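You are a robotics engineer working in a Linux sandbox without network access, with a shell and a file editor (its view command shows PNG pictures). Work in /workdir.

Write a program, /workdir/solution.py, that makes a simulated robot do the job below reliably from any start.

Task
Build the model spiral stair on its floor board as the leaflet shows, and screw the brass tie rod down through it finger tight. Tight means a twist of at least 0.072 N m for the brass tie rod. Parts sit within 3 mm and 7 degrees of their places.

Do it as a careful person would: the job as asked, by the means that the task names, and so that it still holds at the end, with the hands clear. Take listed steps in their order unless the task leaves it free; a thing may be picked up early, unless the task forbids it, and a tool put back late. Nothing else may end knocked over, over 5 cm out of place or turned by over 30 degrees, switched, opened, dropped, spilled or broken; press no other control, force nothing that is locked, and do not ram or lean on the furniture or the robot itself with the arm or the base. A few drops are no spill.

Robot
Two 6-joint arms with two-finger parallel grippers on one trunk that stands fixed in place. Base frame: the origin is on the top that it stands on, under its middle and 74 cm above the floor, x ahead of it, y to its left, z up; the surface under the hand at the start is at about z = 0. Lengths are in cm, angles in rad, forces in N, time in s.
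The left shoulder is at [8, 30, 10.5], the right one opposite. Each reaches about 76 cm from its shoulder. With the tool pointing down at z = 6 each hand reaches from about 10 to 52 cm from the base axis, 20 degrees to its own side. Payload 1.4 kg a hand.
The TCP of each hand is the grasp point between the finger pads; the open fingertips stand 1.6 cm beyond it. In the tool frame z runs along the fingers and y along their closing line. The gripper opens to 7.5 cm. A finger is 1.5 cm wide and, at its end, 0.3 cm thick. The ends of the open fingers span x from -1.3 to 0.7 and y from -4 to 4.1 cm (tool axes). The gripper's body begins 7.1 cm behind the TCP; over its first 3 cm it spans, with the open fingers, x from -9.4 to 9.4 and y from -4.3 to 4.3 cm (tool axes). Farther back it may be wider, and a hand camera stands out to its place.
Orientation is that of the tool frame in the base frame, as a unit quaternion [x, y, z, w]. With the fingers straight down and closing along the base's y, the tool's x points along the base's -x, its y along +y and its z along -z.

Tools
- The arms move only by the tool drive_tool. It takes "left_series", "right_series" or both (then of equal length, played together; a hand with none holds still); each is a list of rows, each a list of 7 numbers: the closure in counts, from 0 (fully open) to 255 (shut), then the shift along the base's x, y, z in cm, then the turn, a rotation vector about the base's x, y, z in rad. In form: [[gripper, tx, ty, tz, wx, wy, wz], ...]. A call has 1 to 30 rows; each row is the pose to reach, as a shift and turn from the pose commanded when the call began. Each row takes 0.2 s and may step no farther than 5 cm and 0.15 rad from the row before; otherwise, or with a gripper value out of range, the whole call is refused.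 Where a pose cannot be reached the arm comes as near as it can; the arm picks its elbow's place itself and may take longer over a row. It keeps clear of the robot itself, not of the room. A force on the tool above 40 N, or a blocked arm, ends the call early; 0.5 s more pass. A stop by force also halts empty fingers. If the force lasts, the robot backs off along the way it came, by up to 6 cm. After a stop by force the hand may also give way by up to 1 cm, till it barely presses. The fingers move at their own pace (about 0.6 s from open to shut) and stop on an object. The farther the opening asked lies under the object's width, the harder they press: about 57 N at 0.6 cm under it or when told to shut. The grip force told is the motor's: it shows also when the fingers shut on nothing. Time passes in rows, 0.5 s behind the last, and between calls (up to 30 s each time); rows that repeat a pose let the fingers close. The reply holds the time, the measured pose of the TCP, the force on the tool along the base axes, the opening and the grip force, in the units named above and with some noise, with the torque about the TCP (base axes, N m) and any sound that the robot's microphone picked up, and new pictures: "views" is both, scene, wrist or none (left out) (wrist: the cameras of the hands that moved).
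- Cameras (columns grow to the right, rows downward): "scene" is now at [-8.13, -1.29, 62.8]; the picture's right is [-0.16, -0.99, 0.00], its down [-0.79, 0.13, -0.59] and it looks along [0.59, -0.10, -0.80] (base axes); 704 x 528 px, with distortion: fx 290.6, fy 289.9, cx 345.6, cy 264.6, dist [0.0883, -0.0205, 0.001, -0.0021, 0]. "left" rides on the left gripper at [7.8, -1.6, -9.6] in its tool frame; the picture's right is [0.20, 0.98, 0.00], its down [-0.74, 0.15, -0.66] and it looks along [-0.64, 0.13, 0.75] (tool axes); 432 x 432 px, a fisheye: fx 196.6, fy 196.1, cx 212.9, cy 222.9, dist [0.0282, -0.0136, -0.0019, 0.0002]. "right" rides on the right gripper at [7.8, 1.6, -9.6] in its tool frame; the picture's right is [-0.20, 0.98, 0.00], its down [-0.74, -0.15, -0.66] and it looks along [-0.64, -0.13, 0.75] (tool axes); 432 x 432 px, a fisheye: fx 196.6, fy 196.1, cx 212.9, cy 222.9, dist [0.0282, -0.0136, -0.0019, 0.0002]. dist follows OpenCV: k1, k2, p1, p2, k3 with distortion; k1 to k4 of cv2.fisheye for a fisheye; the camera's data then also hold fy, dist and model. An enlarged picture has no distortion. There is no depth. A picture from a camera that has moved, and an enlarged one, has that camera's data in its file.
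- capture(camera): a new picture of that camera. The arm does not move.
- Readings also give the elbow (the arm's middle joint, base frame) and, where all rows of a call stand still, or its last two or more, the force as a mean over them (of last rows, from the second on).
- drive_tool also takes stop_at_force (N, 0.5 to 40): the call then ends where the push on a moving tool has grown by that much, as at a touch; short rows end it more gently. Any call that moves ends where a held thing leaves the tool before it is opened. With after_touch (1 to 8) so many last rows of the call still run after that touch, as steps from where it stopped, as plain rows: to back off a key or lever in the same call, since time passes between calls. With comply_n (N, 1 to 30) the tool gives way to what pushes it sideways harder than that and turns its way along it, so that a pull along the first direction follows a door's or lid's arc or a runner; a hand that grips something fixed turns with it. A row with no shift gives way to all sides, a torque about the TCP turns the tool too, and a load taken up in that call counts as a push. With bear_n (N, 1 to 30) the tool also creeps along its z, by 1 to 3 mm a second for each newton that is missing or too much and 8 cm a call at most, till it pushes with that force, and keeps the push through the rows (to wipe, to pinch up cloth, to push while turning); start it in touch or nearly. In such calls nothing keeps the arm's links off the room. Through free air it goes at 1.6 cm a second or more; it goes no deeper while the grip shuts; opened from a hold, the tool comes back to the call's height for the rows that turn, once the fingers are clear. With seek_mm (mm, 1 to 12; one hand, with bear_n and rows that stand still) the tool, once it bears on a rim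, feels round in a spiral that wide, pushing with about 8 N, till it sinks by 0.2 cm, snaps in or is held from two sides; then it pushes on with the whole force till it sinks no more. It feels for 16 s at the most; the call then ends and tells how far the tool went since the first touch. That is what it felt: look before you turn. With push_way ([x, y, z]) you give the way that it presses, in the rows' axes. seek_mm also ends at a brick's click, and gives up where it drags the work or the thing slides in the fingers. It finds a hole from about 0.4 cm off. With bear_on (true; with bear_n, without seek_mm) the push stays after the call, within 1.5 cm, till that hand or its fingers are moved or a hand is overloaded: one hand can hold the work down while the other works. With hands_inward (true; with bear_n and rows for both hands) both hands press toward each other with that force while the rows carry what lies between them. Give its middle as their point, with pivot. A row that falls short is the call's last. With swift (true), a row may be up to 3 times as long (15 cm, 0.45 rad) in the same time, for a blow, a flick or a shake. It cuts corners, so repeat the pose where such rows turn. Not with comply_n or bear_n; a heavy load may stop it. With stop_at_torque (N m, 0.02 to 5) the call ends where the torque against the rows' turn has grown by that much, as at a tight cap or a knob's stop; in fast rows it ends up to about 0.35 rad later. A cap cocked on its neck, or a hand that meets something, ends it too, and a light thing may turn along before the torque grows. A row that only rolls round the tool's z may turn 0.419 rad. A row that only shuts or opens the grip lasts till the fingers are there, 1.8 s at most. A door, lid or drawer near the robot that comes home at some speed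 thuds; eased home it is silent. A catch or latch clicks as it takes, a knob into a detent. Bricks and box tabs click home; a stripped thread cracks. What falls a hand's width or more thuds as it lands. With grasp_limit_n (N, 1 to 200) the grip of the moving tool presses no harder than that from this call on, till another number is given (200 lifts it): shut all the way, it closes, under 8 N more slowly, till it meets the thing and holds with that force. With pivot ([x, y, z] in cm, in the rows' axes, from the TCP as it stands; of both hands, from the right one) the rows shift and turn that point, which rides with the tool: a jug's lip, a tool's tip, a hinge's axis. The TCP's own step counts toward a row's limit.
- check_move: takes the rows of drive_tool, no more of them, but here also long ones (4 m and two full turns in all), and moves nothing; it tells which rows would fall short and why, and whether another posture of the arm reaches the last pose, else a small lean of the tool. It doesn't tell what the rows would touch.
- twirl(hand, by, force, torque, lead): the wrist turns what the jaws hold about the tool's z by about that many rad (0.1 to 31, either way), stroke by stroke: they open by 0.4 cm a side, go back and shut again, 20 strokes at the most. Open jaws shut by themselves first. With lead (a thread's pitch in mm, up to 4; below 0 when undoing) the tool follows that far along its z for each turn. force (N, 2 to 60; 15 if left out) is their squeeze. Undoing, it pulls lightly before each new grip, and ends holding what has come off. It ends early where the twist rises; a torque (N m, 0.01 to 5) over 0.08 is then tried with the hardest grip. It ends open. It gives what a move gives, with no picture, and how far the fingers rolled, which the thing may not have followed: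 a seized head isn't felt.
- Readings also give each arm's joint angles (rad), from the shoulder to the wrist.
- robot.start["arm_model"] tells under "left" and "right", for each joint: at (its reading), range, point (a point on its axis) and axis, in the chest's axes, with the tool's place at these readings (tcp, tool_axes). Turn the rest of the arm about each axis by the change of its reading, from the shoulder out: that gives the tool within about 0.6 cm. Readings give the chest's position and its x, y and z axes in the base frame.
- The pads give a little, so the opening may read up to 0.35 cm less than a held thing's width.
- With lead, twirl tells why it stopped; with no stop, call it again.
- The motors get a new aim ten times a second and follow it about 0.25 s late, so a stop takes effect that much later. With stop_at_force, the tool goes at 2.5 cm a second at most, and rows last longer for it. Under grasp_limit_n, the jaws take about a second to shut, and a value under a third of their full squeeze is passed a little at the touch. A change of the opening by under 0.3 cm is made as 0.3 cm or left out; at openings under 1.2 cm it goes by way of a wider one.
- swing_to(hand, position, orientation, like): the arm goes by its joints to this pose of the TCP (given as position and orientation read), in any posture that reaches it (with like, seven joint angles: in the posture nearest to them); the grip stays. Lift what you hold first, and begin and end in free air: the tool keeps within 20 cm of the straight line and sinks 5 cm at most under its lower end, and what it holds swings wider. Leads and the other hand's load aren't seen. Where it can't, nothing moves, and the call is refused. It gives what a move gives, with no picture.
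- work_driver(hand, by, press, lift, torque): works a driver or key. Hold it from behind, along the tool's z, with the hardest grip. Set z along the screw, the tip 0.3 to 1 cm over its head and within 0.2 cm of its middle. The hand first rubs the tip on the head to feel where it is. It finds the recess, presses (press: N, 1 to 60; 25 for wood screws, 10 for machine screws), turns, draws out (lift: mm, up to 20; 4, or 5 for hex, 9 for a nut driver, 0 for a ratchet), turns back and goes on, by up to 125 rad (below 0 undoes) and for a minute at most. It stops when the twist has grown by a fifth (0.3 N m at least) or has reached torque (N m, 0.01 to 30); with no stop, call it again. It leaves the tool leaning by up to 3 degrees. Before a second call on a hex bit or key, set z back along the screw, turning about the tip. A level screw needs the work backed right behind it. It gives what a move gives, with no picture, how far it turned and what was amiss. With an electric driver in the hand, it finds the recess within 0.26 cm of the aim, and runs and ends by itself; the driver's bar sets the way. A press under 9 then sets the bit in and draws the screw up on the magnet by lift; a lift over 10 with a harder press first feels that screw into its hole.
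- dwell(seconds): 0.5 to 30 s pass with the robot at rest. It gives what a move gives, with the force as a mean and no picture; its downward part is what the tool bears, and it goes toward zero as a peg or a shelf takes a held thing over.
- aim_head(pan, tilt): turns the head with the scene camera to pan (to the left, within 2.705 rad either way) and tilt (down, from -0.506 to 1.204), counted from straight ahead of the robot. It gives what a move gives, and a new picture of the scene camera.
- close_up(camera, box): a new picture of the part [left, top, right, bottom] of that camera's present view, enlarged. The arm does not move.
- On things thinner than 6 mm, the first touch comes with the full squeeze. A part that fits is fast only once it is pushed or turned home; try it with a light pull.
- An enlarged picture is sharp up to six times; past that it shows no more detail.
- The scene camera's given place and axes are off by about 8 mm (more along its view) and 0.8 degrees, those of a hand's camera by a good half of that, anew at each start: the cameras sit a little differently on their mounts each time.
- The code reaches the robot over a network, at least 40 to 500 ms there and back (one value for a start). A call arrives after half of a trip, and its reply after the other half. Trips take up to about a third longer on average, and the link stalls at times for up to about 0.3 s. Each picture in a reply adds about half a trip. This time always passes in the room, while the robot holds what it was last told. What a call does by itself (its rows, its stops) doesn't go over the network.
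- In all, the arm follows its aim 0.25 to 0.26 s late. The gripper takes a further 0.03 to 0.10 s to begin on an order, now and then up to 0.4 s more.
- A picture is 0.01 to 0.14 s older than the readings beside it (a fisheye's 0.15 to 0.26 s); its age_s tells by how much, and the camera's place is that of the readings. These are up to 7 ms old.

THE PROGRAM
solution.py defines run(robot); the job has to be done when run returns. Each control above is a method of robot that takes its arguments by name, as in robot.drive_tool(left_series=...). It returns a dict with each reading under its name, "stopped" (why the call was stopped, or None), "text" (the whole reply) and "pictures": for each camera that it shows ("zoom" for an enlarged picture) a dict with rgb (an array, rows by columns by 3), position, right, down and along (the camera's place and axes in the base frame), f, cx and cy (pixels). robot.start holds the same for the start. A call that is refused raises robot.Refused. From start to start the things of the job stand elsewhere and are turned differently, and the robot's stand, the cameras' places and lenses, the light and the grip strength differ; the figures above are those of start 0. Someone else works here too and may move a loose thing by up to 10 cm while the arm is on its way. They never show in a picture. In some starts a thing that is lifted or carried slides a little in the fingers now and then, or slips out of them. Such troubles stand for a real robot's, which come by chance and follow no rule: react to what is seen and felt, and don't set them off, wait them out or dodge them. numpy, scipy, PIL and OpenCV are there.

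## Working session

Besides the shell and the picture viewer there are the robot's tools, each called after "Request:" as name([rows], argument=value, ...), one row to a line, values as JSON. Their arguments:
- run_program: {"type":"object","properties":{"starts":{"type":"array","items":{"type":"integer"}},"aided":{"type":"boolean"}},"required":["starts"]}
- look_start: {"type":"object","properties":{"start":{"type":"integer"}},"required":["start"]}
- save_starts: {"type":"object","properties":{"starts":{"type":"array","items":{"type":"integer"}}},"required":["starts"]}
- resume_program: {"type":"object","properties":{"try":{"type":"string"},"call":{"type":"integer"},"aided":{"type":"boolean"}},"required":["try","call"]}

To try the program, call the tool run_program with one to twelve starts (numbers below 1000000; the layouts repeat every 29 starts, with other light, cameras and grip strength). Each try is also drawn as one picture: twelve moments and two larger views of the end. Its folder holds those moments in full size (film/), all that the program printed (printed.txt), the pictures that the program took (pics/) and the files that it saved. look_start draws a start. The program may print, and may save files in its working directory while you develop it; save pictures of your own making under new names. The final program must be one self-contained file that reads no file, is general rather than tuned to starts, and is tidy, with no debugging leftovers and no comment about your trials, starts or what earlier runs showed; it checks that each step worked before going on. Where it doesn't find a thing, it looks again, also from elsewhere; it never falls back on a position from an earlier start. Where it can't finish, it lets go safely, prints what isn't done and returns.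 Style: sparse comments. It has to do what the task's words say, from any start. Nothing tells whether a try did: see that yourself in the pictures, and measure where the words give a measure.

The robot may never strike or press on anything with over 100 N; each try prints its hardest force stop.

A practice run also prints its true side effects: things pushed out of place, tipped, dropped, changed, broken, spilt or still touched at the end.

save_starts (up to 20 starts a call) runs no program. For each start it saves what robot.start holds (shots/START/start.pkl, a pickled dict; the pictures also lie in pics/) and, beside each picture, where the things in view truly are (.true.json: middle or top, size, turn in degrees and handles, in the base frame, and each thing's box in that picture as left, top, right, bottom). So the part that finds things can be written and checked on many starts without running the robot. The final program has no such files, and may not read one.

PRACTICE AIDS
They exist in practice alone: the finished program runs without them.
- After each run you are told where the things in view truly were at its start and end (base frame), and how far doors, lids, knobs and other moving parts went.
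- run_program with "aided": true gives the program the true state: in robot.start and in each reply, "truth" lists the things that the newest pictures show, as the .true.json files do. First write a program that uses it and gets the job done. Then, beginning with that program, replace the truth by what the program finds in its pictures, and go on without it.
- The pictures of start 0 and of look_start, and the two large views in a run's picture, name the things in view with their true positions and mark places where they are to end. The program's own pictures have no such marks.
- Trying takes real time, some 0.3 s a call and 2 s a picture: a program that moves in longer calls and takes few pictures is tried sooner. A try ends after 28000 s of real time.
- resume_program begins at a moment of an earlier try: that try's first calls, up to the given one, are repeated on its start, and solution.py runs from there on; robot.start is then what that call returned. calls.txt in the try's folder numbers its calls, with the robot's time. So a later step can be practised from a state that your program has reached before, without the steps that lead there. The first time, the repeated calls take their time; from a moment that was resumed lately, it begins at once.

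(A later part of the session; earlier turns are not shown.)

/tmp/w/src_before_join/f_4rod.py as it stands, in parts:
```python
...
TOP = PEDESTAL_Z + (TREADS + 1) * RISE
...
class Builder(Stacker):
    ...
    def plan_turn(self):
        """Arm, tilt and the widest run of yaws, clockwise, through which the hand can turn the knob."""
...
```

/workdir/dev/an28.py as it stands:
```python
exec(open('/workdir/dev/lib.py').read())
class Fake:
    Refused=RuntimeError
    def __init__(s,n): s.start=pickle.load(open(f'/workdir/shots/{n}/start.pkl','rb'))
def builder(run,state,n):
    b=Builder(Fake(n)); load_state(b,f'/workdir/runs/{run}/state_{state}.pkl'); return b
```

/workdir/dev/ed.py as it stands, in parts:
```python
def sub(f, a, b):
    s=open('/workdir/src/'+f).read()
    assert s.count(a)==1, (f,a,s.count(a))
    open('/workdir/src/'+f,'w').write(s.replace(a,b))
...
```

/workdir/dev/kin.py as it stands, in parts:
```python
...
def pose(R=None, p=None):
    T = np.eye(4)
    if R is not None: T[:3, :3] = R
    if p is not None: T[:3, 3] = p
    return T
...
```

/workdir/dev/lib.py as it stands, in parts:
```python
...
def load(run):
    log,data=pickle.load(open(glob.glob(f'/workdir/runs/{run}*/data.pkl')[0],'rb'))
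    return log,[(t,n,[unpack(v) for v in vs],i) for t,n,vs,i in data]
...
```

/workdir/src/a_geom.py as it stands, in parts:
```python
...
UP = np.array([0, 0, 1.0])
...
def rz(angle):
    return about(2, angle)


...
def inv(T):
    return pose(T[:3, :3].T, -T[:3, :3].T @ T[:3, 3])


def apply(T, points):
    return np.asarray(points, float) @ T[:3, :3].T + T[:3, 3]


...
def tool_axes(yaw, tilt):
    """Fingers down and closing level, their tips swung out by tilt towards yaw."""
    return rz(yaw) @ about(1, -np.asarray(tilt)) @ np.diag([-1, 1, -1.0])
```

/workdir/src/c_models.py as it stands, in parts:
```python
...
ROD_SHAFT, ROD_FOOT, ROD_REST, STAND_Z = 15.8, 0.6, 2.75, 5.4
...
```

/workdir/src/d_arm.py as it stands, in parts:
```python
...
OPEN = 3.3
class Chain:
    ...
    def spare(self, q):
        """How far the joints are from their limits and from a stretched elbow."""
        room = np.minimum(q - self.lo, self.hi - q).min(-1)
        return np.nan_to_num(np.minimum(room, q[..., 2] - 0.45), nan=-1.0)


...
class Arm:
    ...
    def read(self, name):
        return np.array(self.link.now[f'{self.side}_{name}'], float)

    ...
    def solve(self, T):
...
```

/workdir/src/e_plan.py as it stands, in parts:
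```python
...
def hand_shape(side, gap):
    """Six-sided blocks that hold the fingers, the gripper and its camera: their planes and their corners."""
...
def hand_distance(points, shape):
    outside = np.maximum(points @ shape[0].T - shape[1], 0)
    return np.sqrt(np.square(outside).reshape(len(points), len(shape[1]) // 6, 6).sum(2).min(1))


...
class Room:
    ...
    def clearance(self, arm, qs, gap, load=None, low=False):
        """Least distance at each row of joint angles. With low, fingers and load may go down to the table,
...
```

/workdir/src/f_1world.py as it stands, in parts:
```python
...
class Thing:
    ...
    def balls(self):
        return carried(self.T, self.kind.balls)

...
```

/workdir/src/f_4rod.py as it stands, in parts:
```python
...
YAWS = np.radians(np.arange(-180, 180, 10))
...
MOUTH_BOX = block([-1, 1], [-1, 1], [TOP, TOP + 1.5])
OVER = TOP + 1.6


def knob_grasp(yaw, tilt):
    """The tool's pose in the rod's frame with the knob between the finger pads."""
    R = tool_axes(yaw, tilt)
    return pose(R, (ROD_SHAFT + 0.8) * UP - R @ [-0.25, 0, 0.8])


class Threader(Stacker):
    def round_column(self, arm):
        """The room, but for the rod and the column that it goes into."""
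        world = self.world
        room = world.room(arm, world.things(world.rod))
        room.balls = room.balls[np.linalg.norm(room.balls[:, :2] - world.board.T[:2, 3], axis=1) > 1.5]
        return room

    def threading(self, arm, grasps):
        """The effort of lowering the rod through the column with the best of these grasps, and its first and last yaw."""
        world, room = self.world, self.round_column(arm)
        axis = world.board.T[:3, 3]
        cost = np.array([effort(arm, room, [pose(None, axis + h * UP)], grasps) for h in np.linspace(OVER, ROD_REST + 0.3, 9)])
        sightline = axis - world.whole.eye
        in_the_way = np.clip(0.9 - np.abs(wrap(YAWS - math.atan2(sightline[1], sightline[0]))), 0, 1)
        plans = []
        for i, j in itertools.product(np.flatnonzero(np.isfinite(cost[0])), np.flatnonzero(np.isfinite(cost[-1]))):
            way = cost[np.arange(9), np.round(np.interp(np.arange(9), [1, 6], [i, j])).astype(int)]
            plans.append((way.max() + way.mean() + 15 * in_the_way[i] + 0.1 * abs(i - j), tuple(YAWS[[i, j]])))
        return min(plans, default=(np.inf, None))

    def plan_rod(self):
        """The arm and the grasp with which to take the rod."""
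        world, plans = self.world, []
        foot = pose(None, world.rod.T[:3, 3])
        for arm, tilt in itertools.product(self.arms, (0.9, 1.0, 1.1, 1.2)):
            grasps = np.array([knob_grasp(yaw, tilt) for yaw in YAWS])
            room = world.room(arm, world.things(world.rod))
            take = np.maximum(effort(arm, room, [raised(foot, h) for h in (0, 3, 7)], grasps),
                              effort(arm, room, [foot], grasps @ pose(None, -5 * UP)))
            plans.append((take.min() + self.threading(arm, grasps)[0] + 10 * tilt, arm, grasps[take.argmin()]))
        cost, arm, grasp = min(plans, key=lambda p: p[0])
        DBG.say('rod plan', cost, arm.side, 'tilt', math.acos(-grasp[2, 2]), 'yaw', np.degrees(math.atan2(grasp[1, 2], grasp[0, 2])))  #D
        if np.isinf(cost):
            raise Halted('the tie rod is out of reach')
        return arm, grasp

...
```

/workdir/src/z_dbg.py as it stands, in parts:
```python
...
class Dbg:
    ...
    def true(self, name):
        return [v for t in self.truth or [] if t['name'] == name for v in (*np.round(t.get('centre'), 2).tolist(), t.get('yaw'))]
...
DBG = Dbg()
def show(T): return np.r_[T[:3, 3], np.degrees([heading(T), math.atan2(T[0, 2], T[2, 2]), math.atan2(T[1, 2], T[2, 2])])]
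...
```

```bash
cd /workdir && cat > dev/an36.py <<'E'
exec(open('/workdir/dev/an28.py').read())
b=builder('032_start12','0398',12); w=b.world
def row(c): return ''.join('#' if np.isinf(v) else str(min(9,int(v))) for v in c)
arm=b.arms[0]
print(arm.chain.lo,arm.chain.hi, arm.errors[-1])
for tilt in (0.7,0.75,0.8,0.85,0.9):
    grasps=np.array([knob_grasp(y,tilt) for y in YAWS]); r2=b.round_column(arm)
    q=arm.solve(pose(None,w.board.T[:3,3]+OVER*UP)@grasps)
    print(tilt,'top spare',arm.chain.spare(q)[13:23], q[17])
    for h in (ROD_REST+0.3,ROD_REST+1):
        q=arm.solve(pose(None,w.board.T[:3,3]+h*UP)@grasps)
        print('    clear',r2.clearance(arm,q[12:24],OPEN,low=True), r2.clearance(arm,q[12:24],1.5,low=True)[3:9])
E
python3 dev/an36.py; grep -h "rod plan" runs/029*/log.txt runs/03*/log.txt | cut -d']' -f2 | tr '\n' ';'
```

```text
[-2.58 -1.54  0.03 -1.54  0.03 -2.06] [3.02 2.06 3.05 1.54 3.11 2.06] [-0.81  0.86 -0.21  0.02 -0.03 -0.  ]
0.7 top spare [-1.   -1.   -0.26 -0.14 -0.11 -0.14 -0.26 -1.   -1.   -1.  ] [ 0.18  0.22  0.54  1.65  1.61 -0.  ]
    clear [ 0.   -0.15 -0.11 -0.11 -0.09  0.36  0.55  0.18 -0.07 -0.1  -0.16 -0.2 ] [0.27 0.27 0.36 0.56 0.34 0.35]
    clear [0.5  0.42 0.43 0.47 0.44 0.81 1.08 0.78 0.47 0.47 0.42 0.41] [0.69 0.62 0.81 1.08 0.85 0.69]
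0.75 top spare [-1.   -0.22 -0.07 -0.    0.02 -0.   -0.07 -0.23 -1.   -1.  ] [0.18 0.11 0.74 1.52 1.61 0.  ]
    clear [-0.28 -0.16 -0.28 -0.32 -0.32  0.06  0.28 -0.09 -0.32 -0.32 -0.31 -0.32] [0.06 0.08 0.06 0.29 0.09 0.08]
    clear [0.25 0.22 0.23 0.22 0.19 0.54 0.8  0.52 0.22 0.22 0.21 0.18] [0.43 0.42 0.54 0.8  0.57 0.5 ]
0.8 top spare [-0.36 -0.08  0.04  0.11  0.13  0.11  0.04 -0.08 -1.   -1.  ] [0.18 0.03 0.88 1.41 1.61 0.  ]
    clear [-0.32 -0.32 -0.32 -0.32 -0.32 -0.24  0.01 -0.32 -0.32 -0.32 -0.32 -0.32] [-0.16 -0.22 -0.24  0.02 -0.21 -0.22]
    clear [-0.01  0.07 -0.03  0.02 -0.05  0.26  0.53  0.27 -0.02  0.01 -0.04  0.02] [0.2  0.28 0.26 0.53 0.29 0.28]
0.85 top spare [-0.16  0.03  0.14  0.2   0.22  0.2   0.14  0.02 -0.18 -1.  ] [ 0.19 -0.05  1.    1.31  1.61  0.  ]
    clear [-0.32 -0.32 -0.32 -0.32 -0.32 -0.32 -0.27 -0.32 -0.32 -0.32 -0.32 -0.32] [-0.32 -0.32 -0.32 -0.27 -0.32 -0.32]
    clear [-0.21 -0.2  -0.24 -0.18 -0.27 -0.02  0.26  0.01 -0.14 -0.11 -0.2  -0.2 ] [ 0.02 -0.   -0.02  0.26  0.01  0.  ]
0.9 top spare [-0.06  0.12  0.23  0.29  0.31  0.29  0.23  0.11 -0.07 -1.  ] [ 0.19 -0.11  1.1   1.22  1.61  0.01]
    clear [-0.32 -0.32 -0.32 -0.32 -0.32 -0.32 -0.32 -0.32 -0.32 -0.32 -0.32 -0.32] [-0.32 -0.32 -0.32 -0.32 -0.32 -0.32]
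    clear [-0.32 -0.32 -0.32 -0.32 -0.32 -0.31 -0.04 -0.27 -0.32 -0.32 -0.32 -0.32] [-0.23 -0.29 -0.31 -0.04 -0.27 -0.28]
 rod plan 18.214 right tilt 0.9 yaw 50.0; rod plan 14.706 left tilt 0.9 yaw 10.0; rod plan 17.835 right tilt 0.9 yaw 50.0; rod plan 14.147 left tilt 0.9 yaw 40.0; rod plan 18.459 right tilt 0.9 yaw 40.0; rod plan 17.553 right tilt 0.9 yaw 40.0; rod plan 17.675 right tilt 0.9 yaw 40.0; rod plan 14.173 left tilt 0.9 yaw 40.0; rod plan 13.879 left tilt 0.9 yaw 40.0; rod plan 17.734 right tilt 0.9 yaw 40.0; rod plan 17.943 right tilt 0.9 yaw 40.0; rod plan inf left tilt 0.9 yaw 10.0; rod plan 18.886 right tilt 0.9 yaw 40.0; rod plan 17.962 left tilt 1.0 yaw -10.0; rod plan 18.269 right tilt 0.9 yaw 50.0; rod plan 14.149 left tilt 0.9 yaw 10.0; rod plan 18.0 right tilt 0.9 yaw 40.0; rod plan 17.754 right tilt 0.9 yaw 40.0;
```

```bash
cd /workdir && cat > dev/an37.py <<'E'
exec(open('/workdir/dev/an28.py').read())
b=builder('032_start12','0398',12); w=b.world
arm=b.arms[0]; r2=b.round_column(arm)
shape=hand_shape('left',OPEN)
for tilt in (0.7,0.8,0.9):
  for yaw in (-0.3,0,0.3):
    T=pose(None,w.board.T[:3,3]+(ROD_REST+0.3)*UP)@knob_grasp(yaw,tilt)
    loc=apply(inv(T),r2.balls[:,:3]); d=hand_distance(loc,shape)-r2.balls[:,3]; i=d.argmin()
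    print(tilt,yaw,d[i].round(2),loc[i],r2.balls[i,:3]-w.board.T[:3,3],T[:3,3]-w.board.T[:3,3])
print([show(T)[[2,3]] for T in w.stack])
E
python3 dev/an37.py
```

```text
0.7 -0.3 0.05 [ 1.07 -3.57 -4.91] [-5.53 -2.02 23.17] [-0.68  0.21 20.1 ]
0.7 0 0.56 [ 1.57  3.33 -4.51] [-4.81  3.33 22.54] [-0.71  0.   20.1 ]
0.7 0.3 0.04 [ 0.82  4.22 -4.27] [-5.15  2.82 22.84] [-0.68 -0.21 20.1 ]
0.8 -0.3 -0.32 [ 0.49 -3.57 -5.01] [-5.53 -2.02 23.17] [-0.71  0.22 20.03]
0.8 0 0.01 [ 1.03  3.33 -4.67] [-4.81  3.33 22.54] [-0.75  0.   20.03]
0.8 0.3 -0.32 [ 0.52  3.65 -4.99] [-5.56  2.1  23.14] [-0.71 -0.22 20.03]
0.9 -0.3 -0.32 [-0.09 -3.57 -5.06] [-5.53 -2.02 23.17] [-0.75  0.23 19.95]
0.9 0 -0.32 [ 0.43 -2.02 -5.72] [-5.53 -2.02 23.17] [-0.78  0.   19.95]
0.9 0.3 -0.32 [ 0.65 -0.3  -5.99] [-5.53 -2.02 23.17] [-0.75 -0.23 19.95]
[array([  3.19, 150.24]), array([  4.68, 179.85]), array([   6.17, -150.26]), array([   7.66, -120.51]), array([  9.15, -90.62]), array([ 10.64, -59.36]), array([ 12.13, -29.81]), array([13.62,  0.18]), array([15.11, 33.07]), array([16.6 , 60.94])]
```

```bash
cd /workdir && for d in runs/029* runs/030* runs/031* runs/032*; do echo "$(basename $d): $(grep -E 'thread ' $d/log.txt | tail -1 | cut -d' ' -f4,5) | bed $(grep -E '\] bed' $d/log.txt | cut -d' ' -f5 | tr '\n' ' ') | $(grep -E 'SETBACK' $d/log.txt | cut -d' ' -f4-9 | head -3 | tr '\n' ';')"; done; python3 - <<'E'
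import json
for s in range(19):
    t=json.load(open(f'/workdir/shots/{s}/pics/000_scene.true.json'))['things']
    print(s,[(x['centre'],x.get('yaw')) for x in t if 'floor' in x['name']],end='; ')
E
```

```text
029_start29: 2.95 3.063 | bed 2.711 2.697  | 
029_start30: 3.288 3.291 | bed 2.983 2.974 2.961  | 
029_start34: 2.95 3.001 | bed 2.987 2.987 2.986  | 
029_start35: 3.234 3.235 | bed 2.957 2.934 2.932  | 
029_start37:  | bed  | the board has been moved seek_stair:1487;the tread is out of reach;the tread is out of reach;
029_start38: 2.95 3.205 | bed 3.051 3.042 3.017  | 
029_start40: 2.95 3.107 | bed 3.037 3.031 3.019  | 
029_start61: 2.95 2.995 | bed 2.882 2.865 2.846  | 
029_start62: 2.95 2.853 | bed 2.831  | 
029_start68: 3.266 3.23 | bed 2.877 2.692 2.639 2.614  | stopped in row 8 (right hand):;out of reach line:863 < screw:2197;out of reach line:863 < screw:2197;
029_start8: 2.95 2.911 | bed 2.889 2.881 2.866  | 
029_start9: 2.95 3.091 | bed 2.835 2.807  | 
030_start37:  | bed  | 
030_start8:  | bed  | 
031_start29:  | bed  | 
031_start37:  | bed  | 
031_start40:  | bed  | 
032_start12:  | bed  | the tie rod is out of;the stair is not to be;the stair is not to be;
032_start13: 2.95 2.971 | bed 2.786 2.775  | 
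032_start14: 2.95 2.939 | bed 2.917 2.918 2.905  | 
032_start15:  | bed  | the arm fell short send:812 <;the arm fell short send:812 <;the arm fell short send:812 <;
032_start16:  | bed  | stopped in row 4 (left hand):;stopped in row 8 (left hand):;stopped in row 8 (left hand):;
032_start17: 2.95 3.149 | bed 3.033 3.033 3.039  | 
032_start18: 2.95 2.932 | bed 2.898 2.901 2.877  | row 1 steps farther than a;row 1 steps farther than a;row 1 steps farther than a;
032_start37: 3.174 3.086 | bed 2.889 2.895 2.871  | 
032_start66: 2.95 3.055 | bed 3.016 3.012 3.004  | 
0 [([32.5, -8.0, 3.2], -90.0)]; 1 [([34.3, 4.5, 3.2], -96.0)]; 2 [([32.5, -8.0, 3.2], -90.0)]; 3 [([35.0, -8.5, 3.2], -89.0)]; 4 [([32.5, 12.0, 3.2], -90.0)]; 5 [([27.6, -9.7, 3.2], -85.0)]; 6 [([32.3, 15.0, 3.2], -87.0)]; 7 [([30.6, -11.7, 3.2], -90.0)]; 8 [([30.8, -8.4, 3.2], -87.0)]; 9 [([31.1, -9.3, 3.2], -88.0)]; 10 [([21.4, 12.1, 3.2], -176.0)]; 11 [([32.5, -8.0, 3.2], -90.0)]; 12 [([38.9, 24.4, 3.2], -9.0)]; 13 [([27.5, -9.0, 3.2], 1.0)]; 14 [([32.6, -6.0, 3.2], -93.0)]; 15 [([29.7, 13.8, 3.2], -97.0)]; 16 [([31.4, 33.4, 3.2], -85.0)]; 17 [([32.5, -8.0, 3.2], -90.0)]; 18 [([29.8, 16.9, 3.2], -83.0)]; 
```

```bash
cd /workdir && cp -r src /tmp/w/src_032b && cat dev/ed.py && python3 - <<'E'
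exec(open('/workdir/dev/ed.py').read())
f='f_4rod.py'
sub(f,'''OVER = TOP + 1.6


def knob_grasp(yaw, tilt):
    """The tool's pose in the rod's frame with the knob between the finger pads."""
    R = tool_axes(yaw, tilt)
    return pose(R, (ROD_SHAFT + 0.8) * UP - R @ [-0.25, 0, 0.8])
''','''

def knob_grasp(yaw, tilt):
    """The tool's pose in the rod's frame with the knob between the finger pads; steep fingers take it by their edge."""
    R = tool_axes(yaw, tilt)
    return pose(R, (ROD_SHAFT + 0.8) * UP - R @ [np.interp(tilt, [0.8, 0.9], [0, -0.25]), 0, 0.8])
''')
sub(f,"np.linspace(OVER, ROD_REST + 0.3, 9)","np.linspace(TOP + 0.6, ROD_REST + 0.3, 9)")
sub(f,"(0.9, 1.0, 1.1, 1.2)","(0.6, 0.65, 0.7, 0.75, 0.8, 0.9, 1.0, 1.1, 1.2)")
sub(f,"+ 10 * tilt, arm","+ 10 * abs(tilt - 0.9), arm")
E
cat > dev/an38.py <<'E'
exec(open('/workdir/dev/an28.py').read())
from multiprocessing import Pool
b=builder('032_start12','0398',12); w=b.world
DBG.level=0
for a in b.arms: a.errors=a.errors[:0]; a.postures=a.postures[:0]
def job(args):
    x,y,h,shift=args
    w.board.T=pose(rz(np.radians(h)),[x,y+shift,0]); w.rod.T=pose(None,[25,19+shift,ROD_FOOT]); w.stand.T=pose(None,[25,19+shift,0]); w.leaflet=None; w.back=52
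    try:
        arm,g=b.plan_rod(); t=math.acos(-g[2,2]); r='%s%.2f'%(arm.side[0],t)
    except Halted: r='-----'
    try:
        arm,t,(f,l)=b.plan_turn(); r+='/%s%.1f/%3d'%(arm.side[0],t,np.degrees(f-l))
    except Halted: r+='/--------'
    return r
if __name__=='__main__':
  with Pool(os.cpu_count()) as p:
    for h in (0,90,-90,180):
        print('heading',h,' columns x=21,26,31,35,39,42')
        for shift,y in ((0,-16),(0,-8),(20,-16),(20,-8),(30,-8),(40,-8)):
            print('  y=%3d'%(y+shift),' '.join(p.map(job,[(x,y,h,shift) for x in (21,26,31,35,39,42)])),flush=True)
E
nproc; time OMP_NUM_THREADS=1 python3 dev/an38.py
```

```text
def sub(f, a, b):
    s=open('/workdir/src/'+f).read()
    assert s.count(a)==1, (f,a,s.count(a))
    open('/workdir/src/'+f,'w').write(s.replace(a,b))
def cut(f, a, b, new):
    s=open('/workdir/src/'+f).read()
    assert s.count(a)==1, (f,a,s.count(a))
    i=s.index(a); j=s.index(b,i) if b else len(s)
    open('/workdir/src/'+f,'w').write(s[:i]+new+s[j:])
2
heading 0  columns x=21,26,31,35,39,42
  y=-16 r0.90/r0.5/ 90 r0.90/r0.4/ 90 r0.90/r0.4/100 r0.90/r0.5/100 r0.90/r0.4/ 90 r0.90/r0.5/ 90
  y= -8 r0.90/r0.5/100 r0.90/r0.5/100 r0.90/r0.6/100 r0.90/r0.5/ 90 r0.90/r0.6/ 90 r0.90/r0.7/ 90
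  y=  4 l1.00/r0.6/ 99 l0.90/r0.6/100 l0.90/l0.5/100 l0.90/l0.5/ 90 l0.90/l0.5/ 80 l0.90/r0.7/ 90
  y= 12 l0.90/l0.5/100 l0.90/l0.4/100 l0.90/l0.5/100 l0.90/l0.5/100 l0.90/l0.5/100 l0.90/l0.5/ 90
  y= 22 l0.90/l0.5/ 59 l0.90/l0.4/ 80 l0.90/l0.5/ 99 l0.90/l0.5/ 99 l0.90/l0.5/ 99 l0.90/l0.5/ 99
  y= 32 l1.00/l0.5/ 29 l1.00/l0.5/ 80 l0.90/l0.5/ 99 l0.90/l0.5/ 99 l0.90/l0.5/ 99 l0.90/l0.4/ 90
heading 90  columns x=21,26,31,35,39,42
  y=-16 l1.00/r0.4/ 80 l1.10/r0.4/ 90 r1.20/r0.4/100 r1.20/r0.4/ 90 r1.20/r0.5/ 99 r1.20/r0.5/ 99
  y= -8 l0.90/r0.4/ 90 l0.90/r0.4/100 r0.90/r0.5/100 r0.90/r0.4/ 90 r0.90/r0.5/ 80 r0.90/r0.5/ 80
  y=  4 l0.90/l0.4/100 l0.90/l0.5/100 l0.80/l0.4/ 90 l0.90/l0.5/ 90 l0.90/l0.5/ 90 l0.90/l0.5/ 70
  y= 12 l0.90/l0.5/100 l0.80/l0.5/100 l0.80/l0.5/100 l0.80/l0.5/100 l0.80/l0.5/100 l0.80/l0.5/ 90
  y= 22 -----/l0.4/ 50 -----/l0.4/ 80 l0.80/l0.4/ 90 l0.80/l0.4/ 90 l0.80/l0.4/ 90 l0.80/l0.5/ 90
  y= 32 -----/l0.5/ 40 -----/l0.5/ 90 l0.80/l0.4/ 90 l0.80/l0.4/ 90 l0.80/l0.4/ 90 l0.80/l0.5/ 90
heading -90  columns x=21,26,31,35,39,42
  y=-16 r0.90/r0.5/ 80 r0.90/r0.6/100 r0.90/r0.5/100 r0.90/r0.6/ 99 r0.90/r0.6/ 99 r0.90/r0.6/ 99
  y= -8 l0.90/r0.5/100 l0.90/r0.6/100 l1.00/r0.5/100 r0.90/r0.6/100 r0.90/r0.6/100 r0.90/r0.6/100
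  y=  4 l0.90/l0.4/100 l0.90/l0.4/100 l0.90/l0.6/100 l0.90/l0.6/100 l0.90/l0.6/ 90 l0.90/l0.6/ 90
  y= 12 l0.90/l0.5/ 90 l0.90/l0.5/100 l0.90/l0.5/100 l0.90/l0.5/100 l0.90/l0.6/100 l0.90/l0.6/100
  y= 22 l1.00/l0.6/ 70 l0.90/l0.6/ 99 l0.90/l0.5/ 99 l0.90/l0.5/ 99 l0.90/l0.6/ 99 l0.90/l0.6/ 99
  y= 32 l1.00/l0.6/ 49 l1.00/l0.5/ 90 l0.90/l0.5/ 90 l0.90/l0.5/100 l0.90/l0.5/100 l0.90/l0.6/100
heading 180  columns x=21,26,31,35,39,42
  y=-16 l1.00/r0.5/ 90 r0.90/r0.4/ 90 r0.90/r0.4/100 r0.90/r0.5/100 r0.90/r0.5/ 99 r0.90/r0.5/ 90
  y= -8 l0.90/l0.6/ 99 l0.90/r0.5/100 l1.00/r0.5/100 l1.00/r0.5/100 r0.90/r0.5/ 90 r0.90/r0.5/ 90
  y=  4 l0.90/l0.5/100 l0.90/l0.6/100 l0.90/l0.5/100 l0.90/l0.6/100 l0.90/l0.6/ 90 l0.90/l0.6/ 80
  y= 12 l0.90/l0.5/100 l0.90/l0.5/ 90 l0.90/l0.5/100 l0.90/l0.5/ 90 l0.90/l0.5/ 90 l0.90/l0.6/ 90
  y= 22 l1.00/l0.5/ 59 l0.90/l0.5/ 90 l0.90/l0.4/ 99 l0.90/l0.5/ 99 l0.90/l0.5/ 99 l0.90/l0.5/ 90
  y= 32 -----/l0.5/ 40 l1.00/l0.5/ 90 l0.90/l0.5/100 l0.90/l0.5/100 l0.90/l0.5/100 l0.90/l0.5/100
real	0m26.008s
user	0m49.617s
sys	0m0.115s
```

```bash
cd /workdir && grep -E "floor board|stack level" runs/032_start12/log.txt | grep -v detect | cut -c1-170 | head -12; grep -E "floor board|stack level|SEATED" runs/032_start15/log.txt | grep -v detect | cut -c1-170 | head -30; for d in runs/029* runs/032*; do grep -m1 -E "\] floor board" $d/log.txt | cut -d']' -f2-3; done
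```

```text
[15 22s] floor board [37.92 24.64 -0.21 81.22  0.14 -0.1 ] 1.829
[16 22s] stack level 0 [-0.66 -0.99 -0.   -0.    0.01  0.23] 0.06 12
[403 655s] floor board [37.96 24.75 -0.18 81.83  0.85 -0.43] 1.698
[404 655s] stack level 9 [ 3.17 -1.19  0.    0.16  0.44  0.86] 0.918 521
[405 655s] stack level 8 [ 2.01 -1.51  0.    0.06  0.04 -0.7 ] 0.548 142
[408 660s] floor board [38.04 24.71 -0.12 81.79  0.91 -0.35] 1.75
[409 660s] stack level 9 [ 3.39 -1.04  0.    0.06  0.44  0.91] 0.924 522
[410 660s] stack level 8 [ 1.52 -1.65  0.    0.11  0.08 -1.38] 0.581 157
[413 665s] floor board [37.84 24.85  0.27 81.8   0.78 -0.56] 1.671
[414 665s] stack level 9 [ 2.97 -1.49  0.    0.17  0.38  0.93] 0.864 481
[415 665s] stack level 8 [ 0.03 -0.53  0.    0.02  0.01  0.63] 0.303 80
[418 670s] floor board [37.96 24.65 -0.19 81.8   0.87 -0.34] 1.703
[15 17s] floor board [29.23 13.08  0.05 -5.82 -0.7   0.83] 1.823
[16 17s] stack level 0 [ 5.13  3.84  0.   -0.   -0.01  2.53] 0.117 31
[73 77s] SEATED 0 0.031
[109 120s] SEATED 1 0.042
[128 148s] floor board [29.22 13.07  0.01 -5.87 -0.71  0.98] 1.682
[129 148s] stack level 2 [0.78 1.72 0.   0.   0.   2.12] 0.076 14
[130 148s] stack level 1 [-1.47  1.01  0.   -0.12 -0.19 -0.09] 0.882 205
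[154 176s] floor board [29.22 13.07 -0.01 -5.86 -0.73  0.95] 1.681
[155 176s] stack level 2 [0.93 1.66 0.   0.   0.   2.02] 0.086 16
[156 176s] stack level 1 [-1.48  1.    0.   -0.13 -0.19 -0.1 ] 0.895 209
[174 196s] floor board [29.23 13.07 -0.   -5.86 -0.73  0.95] 1.676
[175 196s] stack level 2 [0.73 1.65 0.   0.   0.   2.02] 0.092 17
[176 196s] stack level 1 [-1.49  1.01  0.   -0.13 -0.19 -0.1 ] 0.898 209
[228 251s] SEATED 2 -0.763
[279 315s] SEATED 3 1.169
[319 372s] SEATED 4 -0.08
[333 393s] floor board [29.26 13.09 -0.05 -5.96 -0.96  1.15] 1.587
[334 393s] stack level 5 [ 0.35  0.79 -0.    0.01  0.    1.48] 0.154 47
[335 393s] stack level 4 [-2.05  2.26 -0.   -0.14 -0.01 -0.35] 0.678 198
[336 393s] stack level 3 [-1.3   1.63  0.   -0.07 -0.03 -0.37] 0.723 125
[486 608s] floor board [29.23 13.08  0.05 -5.83 -0.75  0.83] 1.414
[487 608s] stack level 4 [ 2.52 -1.07  0.    0.01  0.    1.68] 0.144 40
[488 608s] stack level 3 [-4.8  -1.63 -0.    0.   -0.   -6.49] 0.16 26
[489 608s] stack level 2 [ 1.98 -3.53  0.    0.01 -0.01 -0.15] 0.348 62
 floor board [33.91 -7.94 -0.34 -0.38 -0.84  0.79] 1.911
 floor board [35.02  4.79  1.27 -5.18 -1.03 -0.11] 1.934
 floor board [25.65 -9.34  1.6   5.55  0.66  0.28] 1.842
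 floor board [31.95 14.59  0.47  2.76 -0.28  0.72] 1.94
 floor board [31.   -8.1  -0.16  3.05 -0.23  0.14] 1.949
 floor board [29.89 -7.44  1.06  2.78  0.56 -0.8 ] 1.965
 floor board [32.45 -8.86  1.09 -0.44 -0.42  0.44] 1.938
 floor board [34.82 -8.78  0.15  1.33  0.24  0.35] 1.969
 floor board [30.93 12.57  0.07  1.29  0.43 -0.12] 1.893
 floor board [ 20.06  11.89   0.96 -86.11   0.01   0.41] 1.693
 floor board [30.78 -8.72  0.64  2.86 -0.19 -0.12] 1.958
 floor board [30.41 -8.85 -1.42  1.99  1.09  0.13] 1.944
 floor board [37.92 24.64 -0.21 81.22  0.14 -0.1 ] 1.829
 floor board [27.47 -9.99 -1.18 90.93 -0.09 -0.19] 1.764
 floor board [32.78 -5.07  0.84 -3.66  0.28 -0.45] 1.976
 floor board [29.23 13.08  0.05 -5.82 -0.7   0.83] 1.823
 floor board [30.87 34.05 -0.11  5.14 -0.47 -0.27] 1.775
 floor board [33.19 -7.73 -0.24 -0.2   0.38  0.41] 1.914
 floor board [30.29 15.91 -0.15  5.78  0.31 -0.55] 1.867
 floor board [30.98 -8.11 -0.15  3.03 -0.22  0.14] 1.942
 floor board [29.85 -8.28  0.77  3.06  0.55 -0.33] 1.949
```

```bash
cd /workdir && for d in 018_start0 019_start3 020_start4 020_start5 023_start30 029_start68 032_start16; do echo "== $d"; grep -v "^\[[0-9]* [0-9]*s\]     \|detect" runs/$d/log.txt | grep -B4 -A9 "STOPPED.*left the tool" | grep -E "STOPPED|TEXT|gripped|in hand|parts|sight|SEATED|CHOSE" | cut -c1-190 | head -9; done
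```

```text
== 018_start0
[127 1697s] STOPPED stopped in row 5 (right hand): the held thing left the tool; the commanded pose is now the measured one
== 019_start3
[483 698s] gripped 1.89 24.4 [-0.3   0.28  0.29 -0.19 -0.44  0.22]
[484 700s] STOPPED stopped in row 9 (right hand): the held thing left the tool; the commanded pose is now the measured one
[498 706s] parts [('l', 28.0, -27.0, 96.0)]
== 020_start4
[259 337s] gripped 1.94 25.9 [-5.38 -5.09 -1.33 -1.22  1.18 -0.01]
[260 338s] STOPPED stopped in row 5 (left hand): the held thing left the tool; the commanded pose is now the measured one
[275 349s] parts [('l', 47.0, -3.0, -96.0), ('t', 42.0, 29.0, -20.0), ('t', 20.0, 6.0, -106.0), ('t', 11.0, 15.0, -13.0)]
== 020_start5
[224 301s] gripped 1.93 26.4 [-0.46 -0.12  0.44 -0.36 -0.28 -0.17]
[225 303s] STOPPED stopped in row 5 (right hand): the held thing left the tool; the commanded pose is now the measured one
== 023_start30
[130 185s] gripped 1.9 26.6 [-0.39  0.04 -0.2  -0.31  0.    0.26]
[131 187s] STOPPED stopped in row 5 (left hand): the held thing left the tool; the commanded pose is now the measured one
[147 197s] parts [('l', 40.0, -9.0, -90.0), ('t', 45.0, 31.0, 93.0), ('t', 33.0, 23.0, 72.0), ('t', 14.0, 19.0, -26.0), ('t', 42.0, 25.0, -66.0), ('t', 21.0, 27.0, -155.0), ('t', 18.0, -7.0,
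== 029_start68
[257 328s] gripped 1.9 24.2 [ 0.97  0.52 -1.26  0.12 -0.47 -0.09]
[258 331s] STOPPED stopped in row 8 (right hand): the held thing left the tool; the commanded pose is now the measured one
[274 342s] parts [('t', 31.0, -12.0, -99.0), ('t', 42.0, 28.0, 8.0), ('l', 46.0, -6.0, 76.0), ('t', 24.0, -12.0, -60.0), ('t', 19.0, 31.0, -49.0)]
== 032_start16
[43 48s] gripped 1.9 25.2 [ 0.45  0.14 -0.45 -0.47  0.14 -0.02]
[46 50s] in hand [ 1.6   1.12 -1.   -0.81 -0.73  0.52] 0.839 1.9
[50 55s] sight: part in seat [-4.58 14.34 61.67 -0.29  0.49 -0.08] 0.876 0.732 innov [ 1.28  0.06 -1.05 -0.01  0.32  0.17] F [ 0.1 -0.3 -0.4]
[51 57s] STOPPED stopped in row 4 (left hand): the held thing left the tool; the commanded pose is now the measured one
[68 64s] parts [('t', 27.0, 53.0, -87.0), ('l', 23.0, 4.0, 72.0), ('t', 30.0, 15.0, -18.0), ('t', 37.0, 3.0, 135.0), ('t', 40.0, 48.0, 55.0), ('t', 14.0, 15.0, -176.0), ('t', 12.0, 23.0, 20.
```

```bash
cd /workdir && for d in 020_start5 023_start30; do ls runs/$d | grep -v "^d0\|state" | tr '\n' ' '; grep -E "SETBACK|parts \[|new part|SEATED|Error|Halted" runs/$d/log.txt | cut -c1-230 | tail -9; done; ls runs/032_start16 | tr '\n' ' ' | cut -c1-900
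```

```text
calls.txt data.pkl film.png log.txt printed.txt solution.py [137 179s] parts [('l', 48.0, -27.0, -93.0), ('t', 43.0, 2.0, 80.0), ('t', 25.0, -30.0, -150.0), ('t', 37.0, -34.0, 149.0), ('t', 26.0, -23.0, -161.0), ('t', 18.0, 10.0, 107.0), ('t', 42.0, -16.0, 50.0), ('t', 11.0, 15.0, -165.0)]
[142 198s] SETBACK a tread is gone pick:1515 < step:1694 < advance:2112 < work:2147
[155 206s] parts [('l', 48.0, -27.0, -93.0), ('t', 43.0, 2.0, 80.0), ('t', 25.0, -30.0, -150.0), ('t', 37.0, -34.0, 149.0), ('t', 26.0, -23.0, -161.0), ('t', 18.0, 10.0, 107.0), ('t', 42.0, -16.0, 50.0), ('t', 11.0, 15.0, -165.0)]
[175 248s] SETBACK the tread or its seat is not to be seen sight:1606 < place:1645 < advance:2123 < work:2147
[189 258s] parts [('l', 48.0, -27.0, -93.0), ('t', 43.0, 2.0, 80.0), ('t', 25.0, -30.0, -150.0), ('t', 26.0, -23.0, -161.0), ('t', 18.0, 10.0, 107.0), ('t', 42.0, -16.0, 50.0), ('t', 11.0, 15.0, -165.0)]
[213 284s] SEATED 2 0.019
[226 304s] SETBACK stopped in row 5 (right hand): the held thing left the tool; the commanded pose is now the measured one send:755 < follow:781 < line:803 < pick:1546 < step:1694 < advance:2112 < work:2147
    raise Halted(reply['stopped'])
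<run_path>.Halted: stopped in row 5 (right hand): the held thing left the tool; the commanded pose is now the measured one
calls.txt data.pkl film.png log.txt printed.txt solution.py [287 395s] SETBACK the arm fell short send:782 < follow:812 < line:834 < pick:1593 < step:1773 < advance:2164 < work:2201
[303 407s] parts [('l', 40.0, -9.0, -90.0), ('t', 45.0, 31.0, 93.0), ('t', 33.0, 23.0, 72.0), ('t', 42.0, 25.0, -66.0), ('t', 14.0, 19.0, -27.0), ('t', 25.0, 45.0, 160.0)]
[312 426s] SETBACK the arm fell short send:782 < follow:812 < line:834 < pick:1593 < step:1773 < advance:2164 < work:2201
[328 438s] parts [('l', 40.0, -9.0, -90.0), ('t', 45.0, 31.0, 93.0), ('t', 33.0, 23.0, 72.0), ('t', 42.0, 25.0, -66.0), ('t', 14.0, 19.0, -27.0), ('t', 25.0, 45.0, 160.0)]
[337 457s] SETBACK the arm fell short send:782 < follow:812 < line:834 < pick:1593 < step:1773 < advance:2164 < work:2201
[353 469s] parts [('l', 40.0, -9.0, -90.0), ('t', 45.0, 31.0, 93.0), ('t', 33.0, 23.0, 72.0), ('t', 42.0, 25.0, -66.0), ('t', 14.0, 19.0, -27.0), ('t', 25.0, 45.0, 160.0)]
[362 488s] SETBACK the arm fell short send:782 < follow:812 < line:834 < pick:1593 < step:1773 < advance:2164 < work:2201
    raise Halted(trouble)
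<run_path>.Halted: the arm fell short
calls.txt d0015_find.jpg d0016_level.jpg d0028_stair.jpg d0032_glance.jpg d0035_glance.jpg d0039_near.jpg d0046_held.jpg d0050_sight.jpg d0058_find.jpg d0059_level.jpg d0071_glance.jpg d0074_glance.jpg d0080_stair.jpg d0083_glance.jpg d0089_glance.jpg d0092_glance.jpg d0095_glance.jpg d0098_glance.jpg d0102_near.jpg d0109_held.jpg d0113_sight.jpg d0121_sight.jpg d0124_sight.jpg d0128_sight.jpg d0131_sight.jpg d0136_glance.jpg d0140_near.jpg d0145_held.jpg d0149_sight.jpg d0155_sight.jpg d0161_sight.jpg d0164_sight.jpg d0168_glance.jpg d0176_find.jpg d0177_level.jpg d0178_level.jpg d0190_glance.jpg d0193_glance.jpg d0199_glance.jpg d0205_glance.jpg d0208_glance.jpg d0211_glance.jpg d0214_glance.jpg d0222_find.jpg d0223_level.jpg d0224_level.jpg d0236_glance.jpg d0239_glance.jpg d0242_glance.jpg d0247_glance.jpg d0252_glance.jpg d0255_glance.jpg d0258_glance.jpg d0266_find.jpg d0267_level.
```

```bash
cd /workdir && grep -E "SETBACK|BARRED|CHOSE|check|TEXT|STOPPED|restage" runs/032_start15/log.txt | cut -c1-250 | head -50; cat dev/an27.py
```

```text
[33 33s] CHOSE left tread [32.46 -9.06  0.   86.65  0.    0.  ] grasp yaw -144.0 tilt 0.42 False
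[75 82s] CHOSE left tread [ 44.3   11.73   0.   -99.82   0.     0.  ] grasp yaw 96.0 tilt 0.28 False
[110 122s] CHOSE left tread [   7.43   16.22    0.   -175.22    0.      0.  ] grasp yaw 132.0 tilt 0.28 False
[111 122s] check left hand would fall short: row 14, 15 (row 14: the arm would meet the robot's body; short by 0.5 cm and 0.0 rad; no clear posture reaches the last pose from he
[111 122s] BARRED check:831 < go:1435 < move:1446 < pick:1643 < step:1852 < advance:2252 < proceed:2281
[111 122s] CHOSE left tread [   7.43   16.22    0.   -175.22    0.      0.  ] grasp yaw 132.0 tilt 0.14 False
[116 133s] TEXT left hand out of reach, approached as far as the arm can: row 4 (row 4: the arm would meet the robot's body; short by 1.2 cm and 0.0 rad)
[120 135s] TEXT left hand out of reach, approached as far as the arm can: row 4 (row 4: the arm would meet the robot's body; short by 0.3 cm and 0.0 rad)
[120 135s] SETBACK the arm fell short send:812 < follow:842 < line:864 < pick:1664 < step:1852 < advance:2252 < proceed:2281 < work:2301
[137 148s] CHOSE left tread [   7.43   16.21    0.   -175.28    0.      0.  ] grasp yaw 144.0 tilt 0.14 False
[138 148s] check left hand would fall short: row 8, 9, 10 (row 8: the arm would meet the robot's body; short by 0.5 cm and 0.0 rad; no clear posture reaches the last pose from h
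[138 148s] BARRED check:831 < go:1435 < move:1446 < pick:1643 < step:1852 < advance:2252 < proceed:2281
[138 148s] CHOSE left tread [   7.43   16.21    0.   -175.28    0.      0.  ] grasp yaw 144.0 tilt 0.28 False
[139 148s] check left hand would fall short: row 8, 9, 10 (row 8: the arm would meet the robot's body; short by 1.4 cm and 0.0 rad; no clear posture reaches the last pose from h
[139 148s] BARRED check:831 < go:1435 < move:1446 < pick:1643 < step:1852 < advance:2252 < proceed:2281
[139 148s] CHOSE left tread [   7.43   16.21    0.   -175.28    0.      0.  ] grasp yaw 132.0 tilt 0.0 False
[147 166s] TEXT left hand out of reach, approached as far as the arm can: row 1 (row 1: the arm would meet the robot's body; short by 0.4 cm and 0.017 rad)
[148 167s] SETBACK the arm fell short send:812 < follow:842 < line:864 < pick:1664 < step:1852 < advance:2252 < proceed:2281 < work:2301
[163 176s] CHOSE left tread [   7.43   16.21    0.   -175.26    0.      0.  ] grasp yaw 144.0 tilt 0.0 False
[168 188s] TEXT left hand out of reach, approached as far as the arm can: row 3 (row 3: the arm would meet the robot's body; short by 1.6 cm and 0.017 rad)
[169 188s] SETBACK the arm fell short send:812 < follow:842 < line:864 < pick:1652 < step:1852 < advance:2252 < proceed:2281 < work:2301
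[183 196s] CHOSE left tread [   7.43   16.21    0.   -175.29    0.      0.  ] grasp yaw 156.0 tilt 0.28 False
[184 196s] check left hand would fall short: row 7, 8, 9, 10 (row 7: the arm would meet the robot's body; short by 0.8 cm and 0.0 rad; no clear posture reaches the last pose fro
[184 196s] BARRED check:831 < go:1435 < move:1446 < pick:1643 < step:1852 < advance:2252 < proceed:2281
[184 196s] CHOSE left tread [   7.43   16.21    0.   -175.29    0.      0.  ] grasp yaw 156.0 tilt 0.14 False
[185 196s] check left hand would fall short: row 7, 8, 9, 10 (row 7: the arm would meet the robot's body; short by 0.8 cm and 0.0 rad; no clear posture reaches the last pose fro
[185 196s] BARRED check:831 < go:1435 < move:1446 < pick:1643 < step:1852 < advance:2252 < proceed:2281
[185 196s] CHOSE left tread [   7.43   16.21    0.   -175.29    0.      0.  ] grasp yaw 168.0 tilt 0.28 False
[186 196s] check left hand would fall short: row 7, 8, 9, 10 (row 7: the arm would meet the robot's body; short by 0.9 cm and 0.0 rad; no clear posture reaches the last pose fro
[186 196s] BARRED check:831 < go:1435 < move:1446 < pick:1643 < step:1852 < advance:2252 < proceed:2281
[186 196s] CHOSE left tread [   7.43   16.21    0.   -175.29    0.      0.  ] grasp yaw 180.0 tilt 0.28 False
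[187 196s] check left hand would fall short: row 12, 13, 14, 15 (row 12: the arm would meet the robot's body; short by 0.9 cm and 0.0 rad; no clear posture reaches the last pose
[187 196s] BARRED check:831 < go:1435 < move:1446 < pick:1643 < step:1852 < advance:2252 < proceed:2281
[187 196s] CHOSE left tread [ 22.78  30.86   0.   -53.58   0.     0.  ] grasp yaw 84.0 tilt 0.56 False
[229 253s] CHOSE right tread [ 34.99 -17.71   0.   177.12   0.     0.  ] grasp yaw 168.0 tilt 0.42 False
[280 318s] CHOSE left tread [   7.43   16.21    0.   -175.29    0.      0.  ] grasp yaw 48.0 tilt 0.28 False
[287 335s] check left hand would fall short: row 2, 3, 4, 5 (row 2: the arm would meet the robot's body; short by 0.9 cm and 0.0 rad; no clear posture reaches the last pose from
[287 335s] BARRED check:831 < pick:1651 < step:1852 < advance:2252 < proceed:2281
[287 335s] CHOSE left tread [ 31.61  30.07   0.   -40.31   0.     0.  ] grasp yaw 36.0 tilt 0.42 False
[320 375s] CHOSE left tread [   7.43   16.21    0.   -175.29    0.      0.  ] grasp yaw 48.0 tilt 0.42 False
[321 375s] check left hand would fall short: row 12, 13, 14, 15 (row 12: the arm would meet the robot's body; short by 0.9 cm and 0.0 rad; no clear posture reaches the last pose
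[321 375s] BARRED check:831 < go:1435 < move:1446 < pick:1643 < step:1852 < advance:2252 < proceed:2281
[321 375s] CHOSE left tread [   7.43   16.21    0.   -175.29    0.      0.  ] grasp yaw 144.0 tilt 0.14 False
[326 382s] TEXT left hand out of reach, approached as far as the arm can: row 4 (row 4: the arm would meet the robot's body; short by 1.2 cm and 0.0 rad)
[326 382s] SETBACK the arm fell short send:812 < follow:842 < line:864 < pick:1652 < step:1852 < advance:2252 < proceed:2281 < work:2301
[370 457s] CHOSE left tread [   7.44   16.23    0.   -175.25    0.      0.  ] grasp yaw 36.0 tilt 0.42 False
[378 475s] check left hand would fall short: row 2, 3, 4, 5 (row 2: the arm would meet the robot's body; short by 1.2 cm and 0.0 rad; no clear posture reaches the last pose from
[378 475s] BARRED check:831 < pick:1651 < step:1852 < advance:2252 < proceed:2281
[378 475s] CHOSE left tread [ 42.55  29.74   0.   -81.75   0.     0.  ] grasp yaw 36.0 tilt 0.42 False
[479 595s] SETBACK the tread or its seat is not to be seen sight:1739 < poise:1753 < mate:1783 < place:1815 < advance:2262 < proceed:2281 < work:2301
exec(open('/workdir/dev/lib.py').read())
import sys
log,data=pickle.load(open(f'/workdir/runs/{sys.argv[1]}/data.pkl','rb'))
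for i in range(int(sys.argv[2])-1,min(int(sys.argv[3]),len(log))):
    name,args,rep=log[i]
    side='left' if 'left_series' in args or args.get('hand')=='left' else 'right'
    a={k:((len(v),np.round(v[0],2).tolist(),np.round(v[-1],2).tolist()) if 'series' in k else np.round(v,2).tolist() if isinstance(v,list) else v) for k,v in args.items()}
    print(i+1,name,a)
    if name in('drive_tool','swing_to','check_move'):
        t=[l for l in rep['text'].split('\n') if not l.startswith(('left','right','chest','head','t:'))]
        print('    ',' | '.join(t)[:330], rep.get(side+'_position'), rep.get(side+'_finger_gap'), rep.get(side+'_contact_force'))
```

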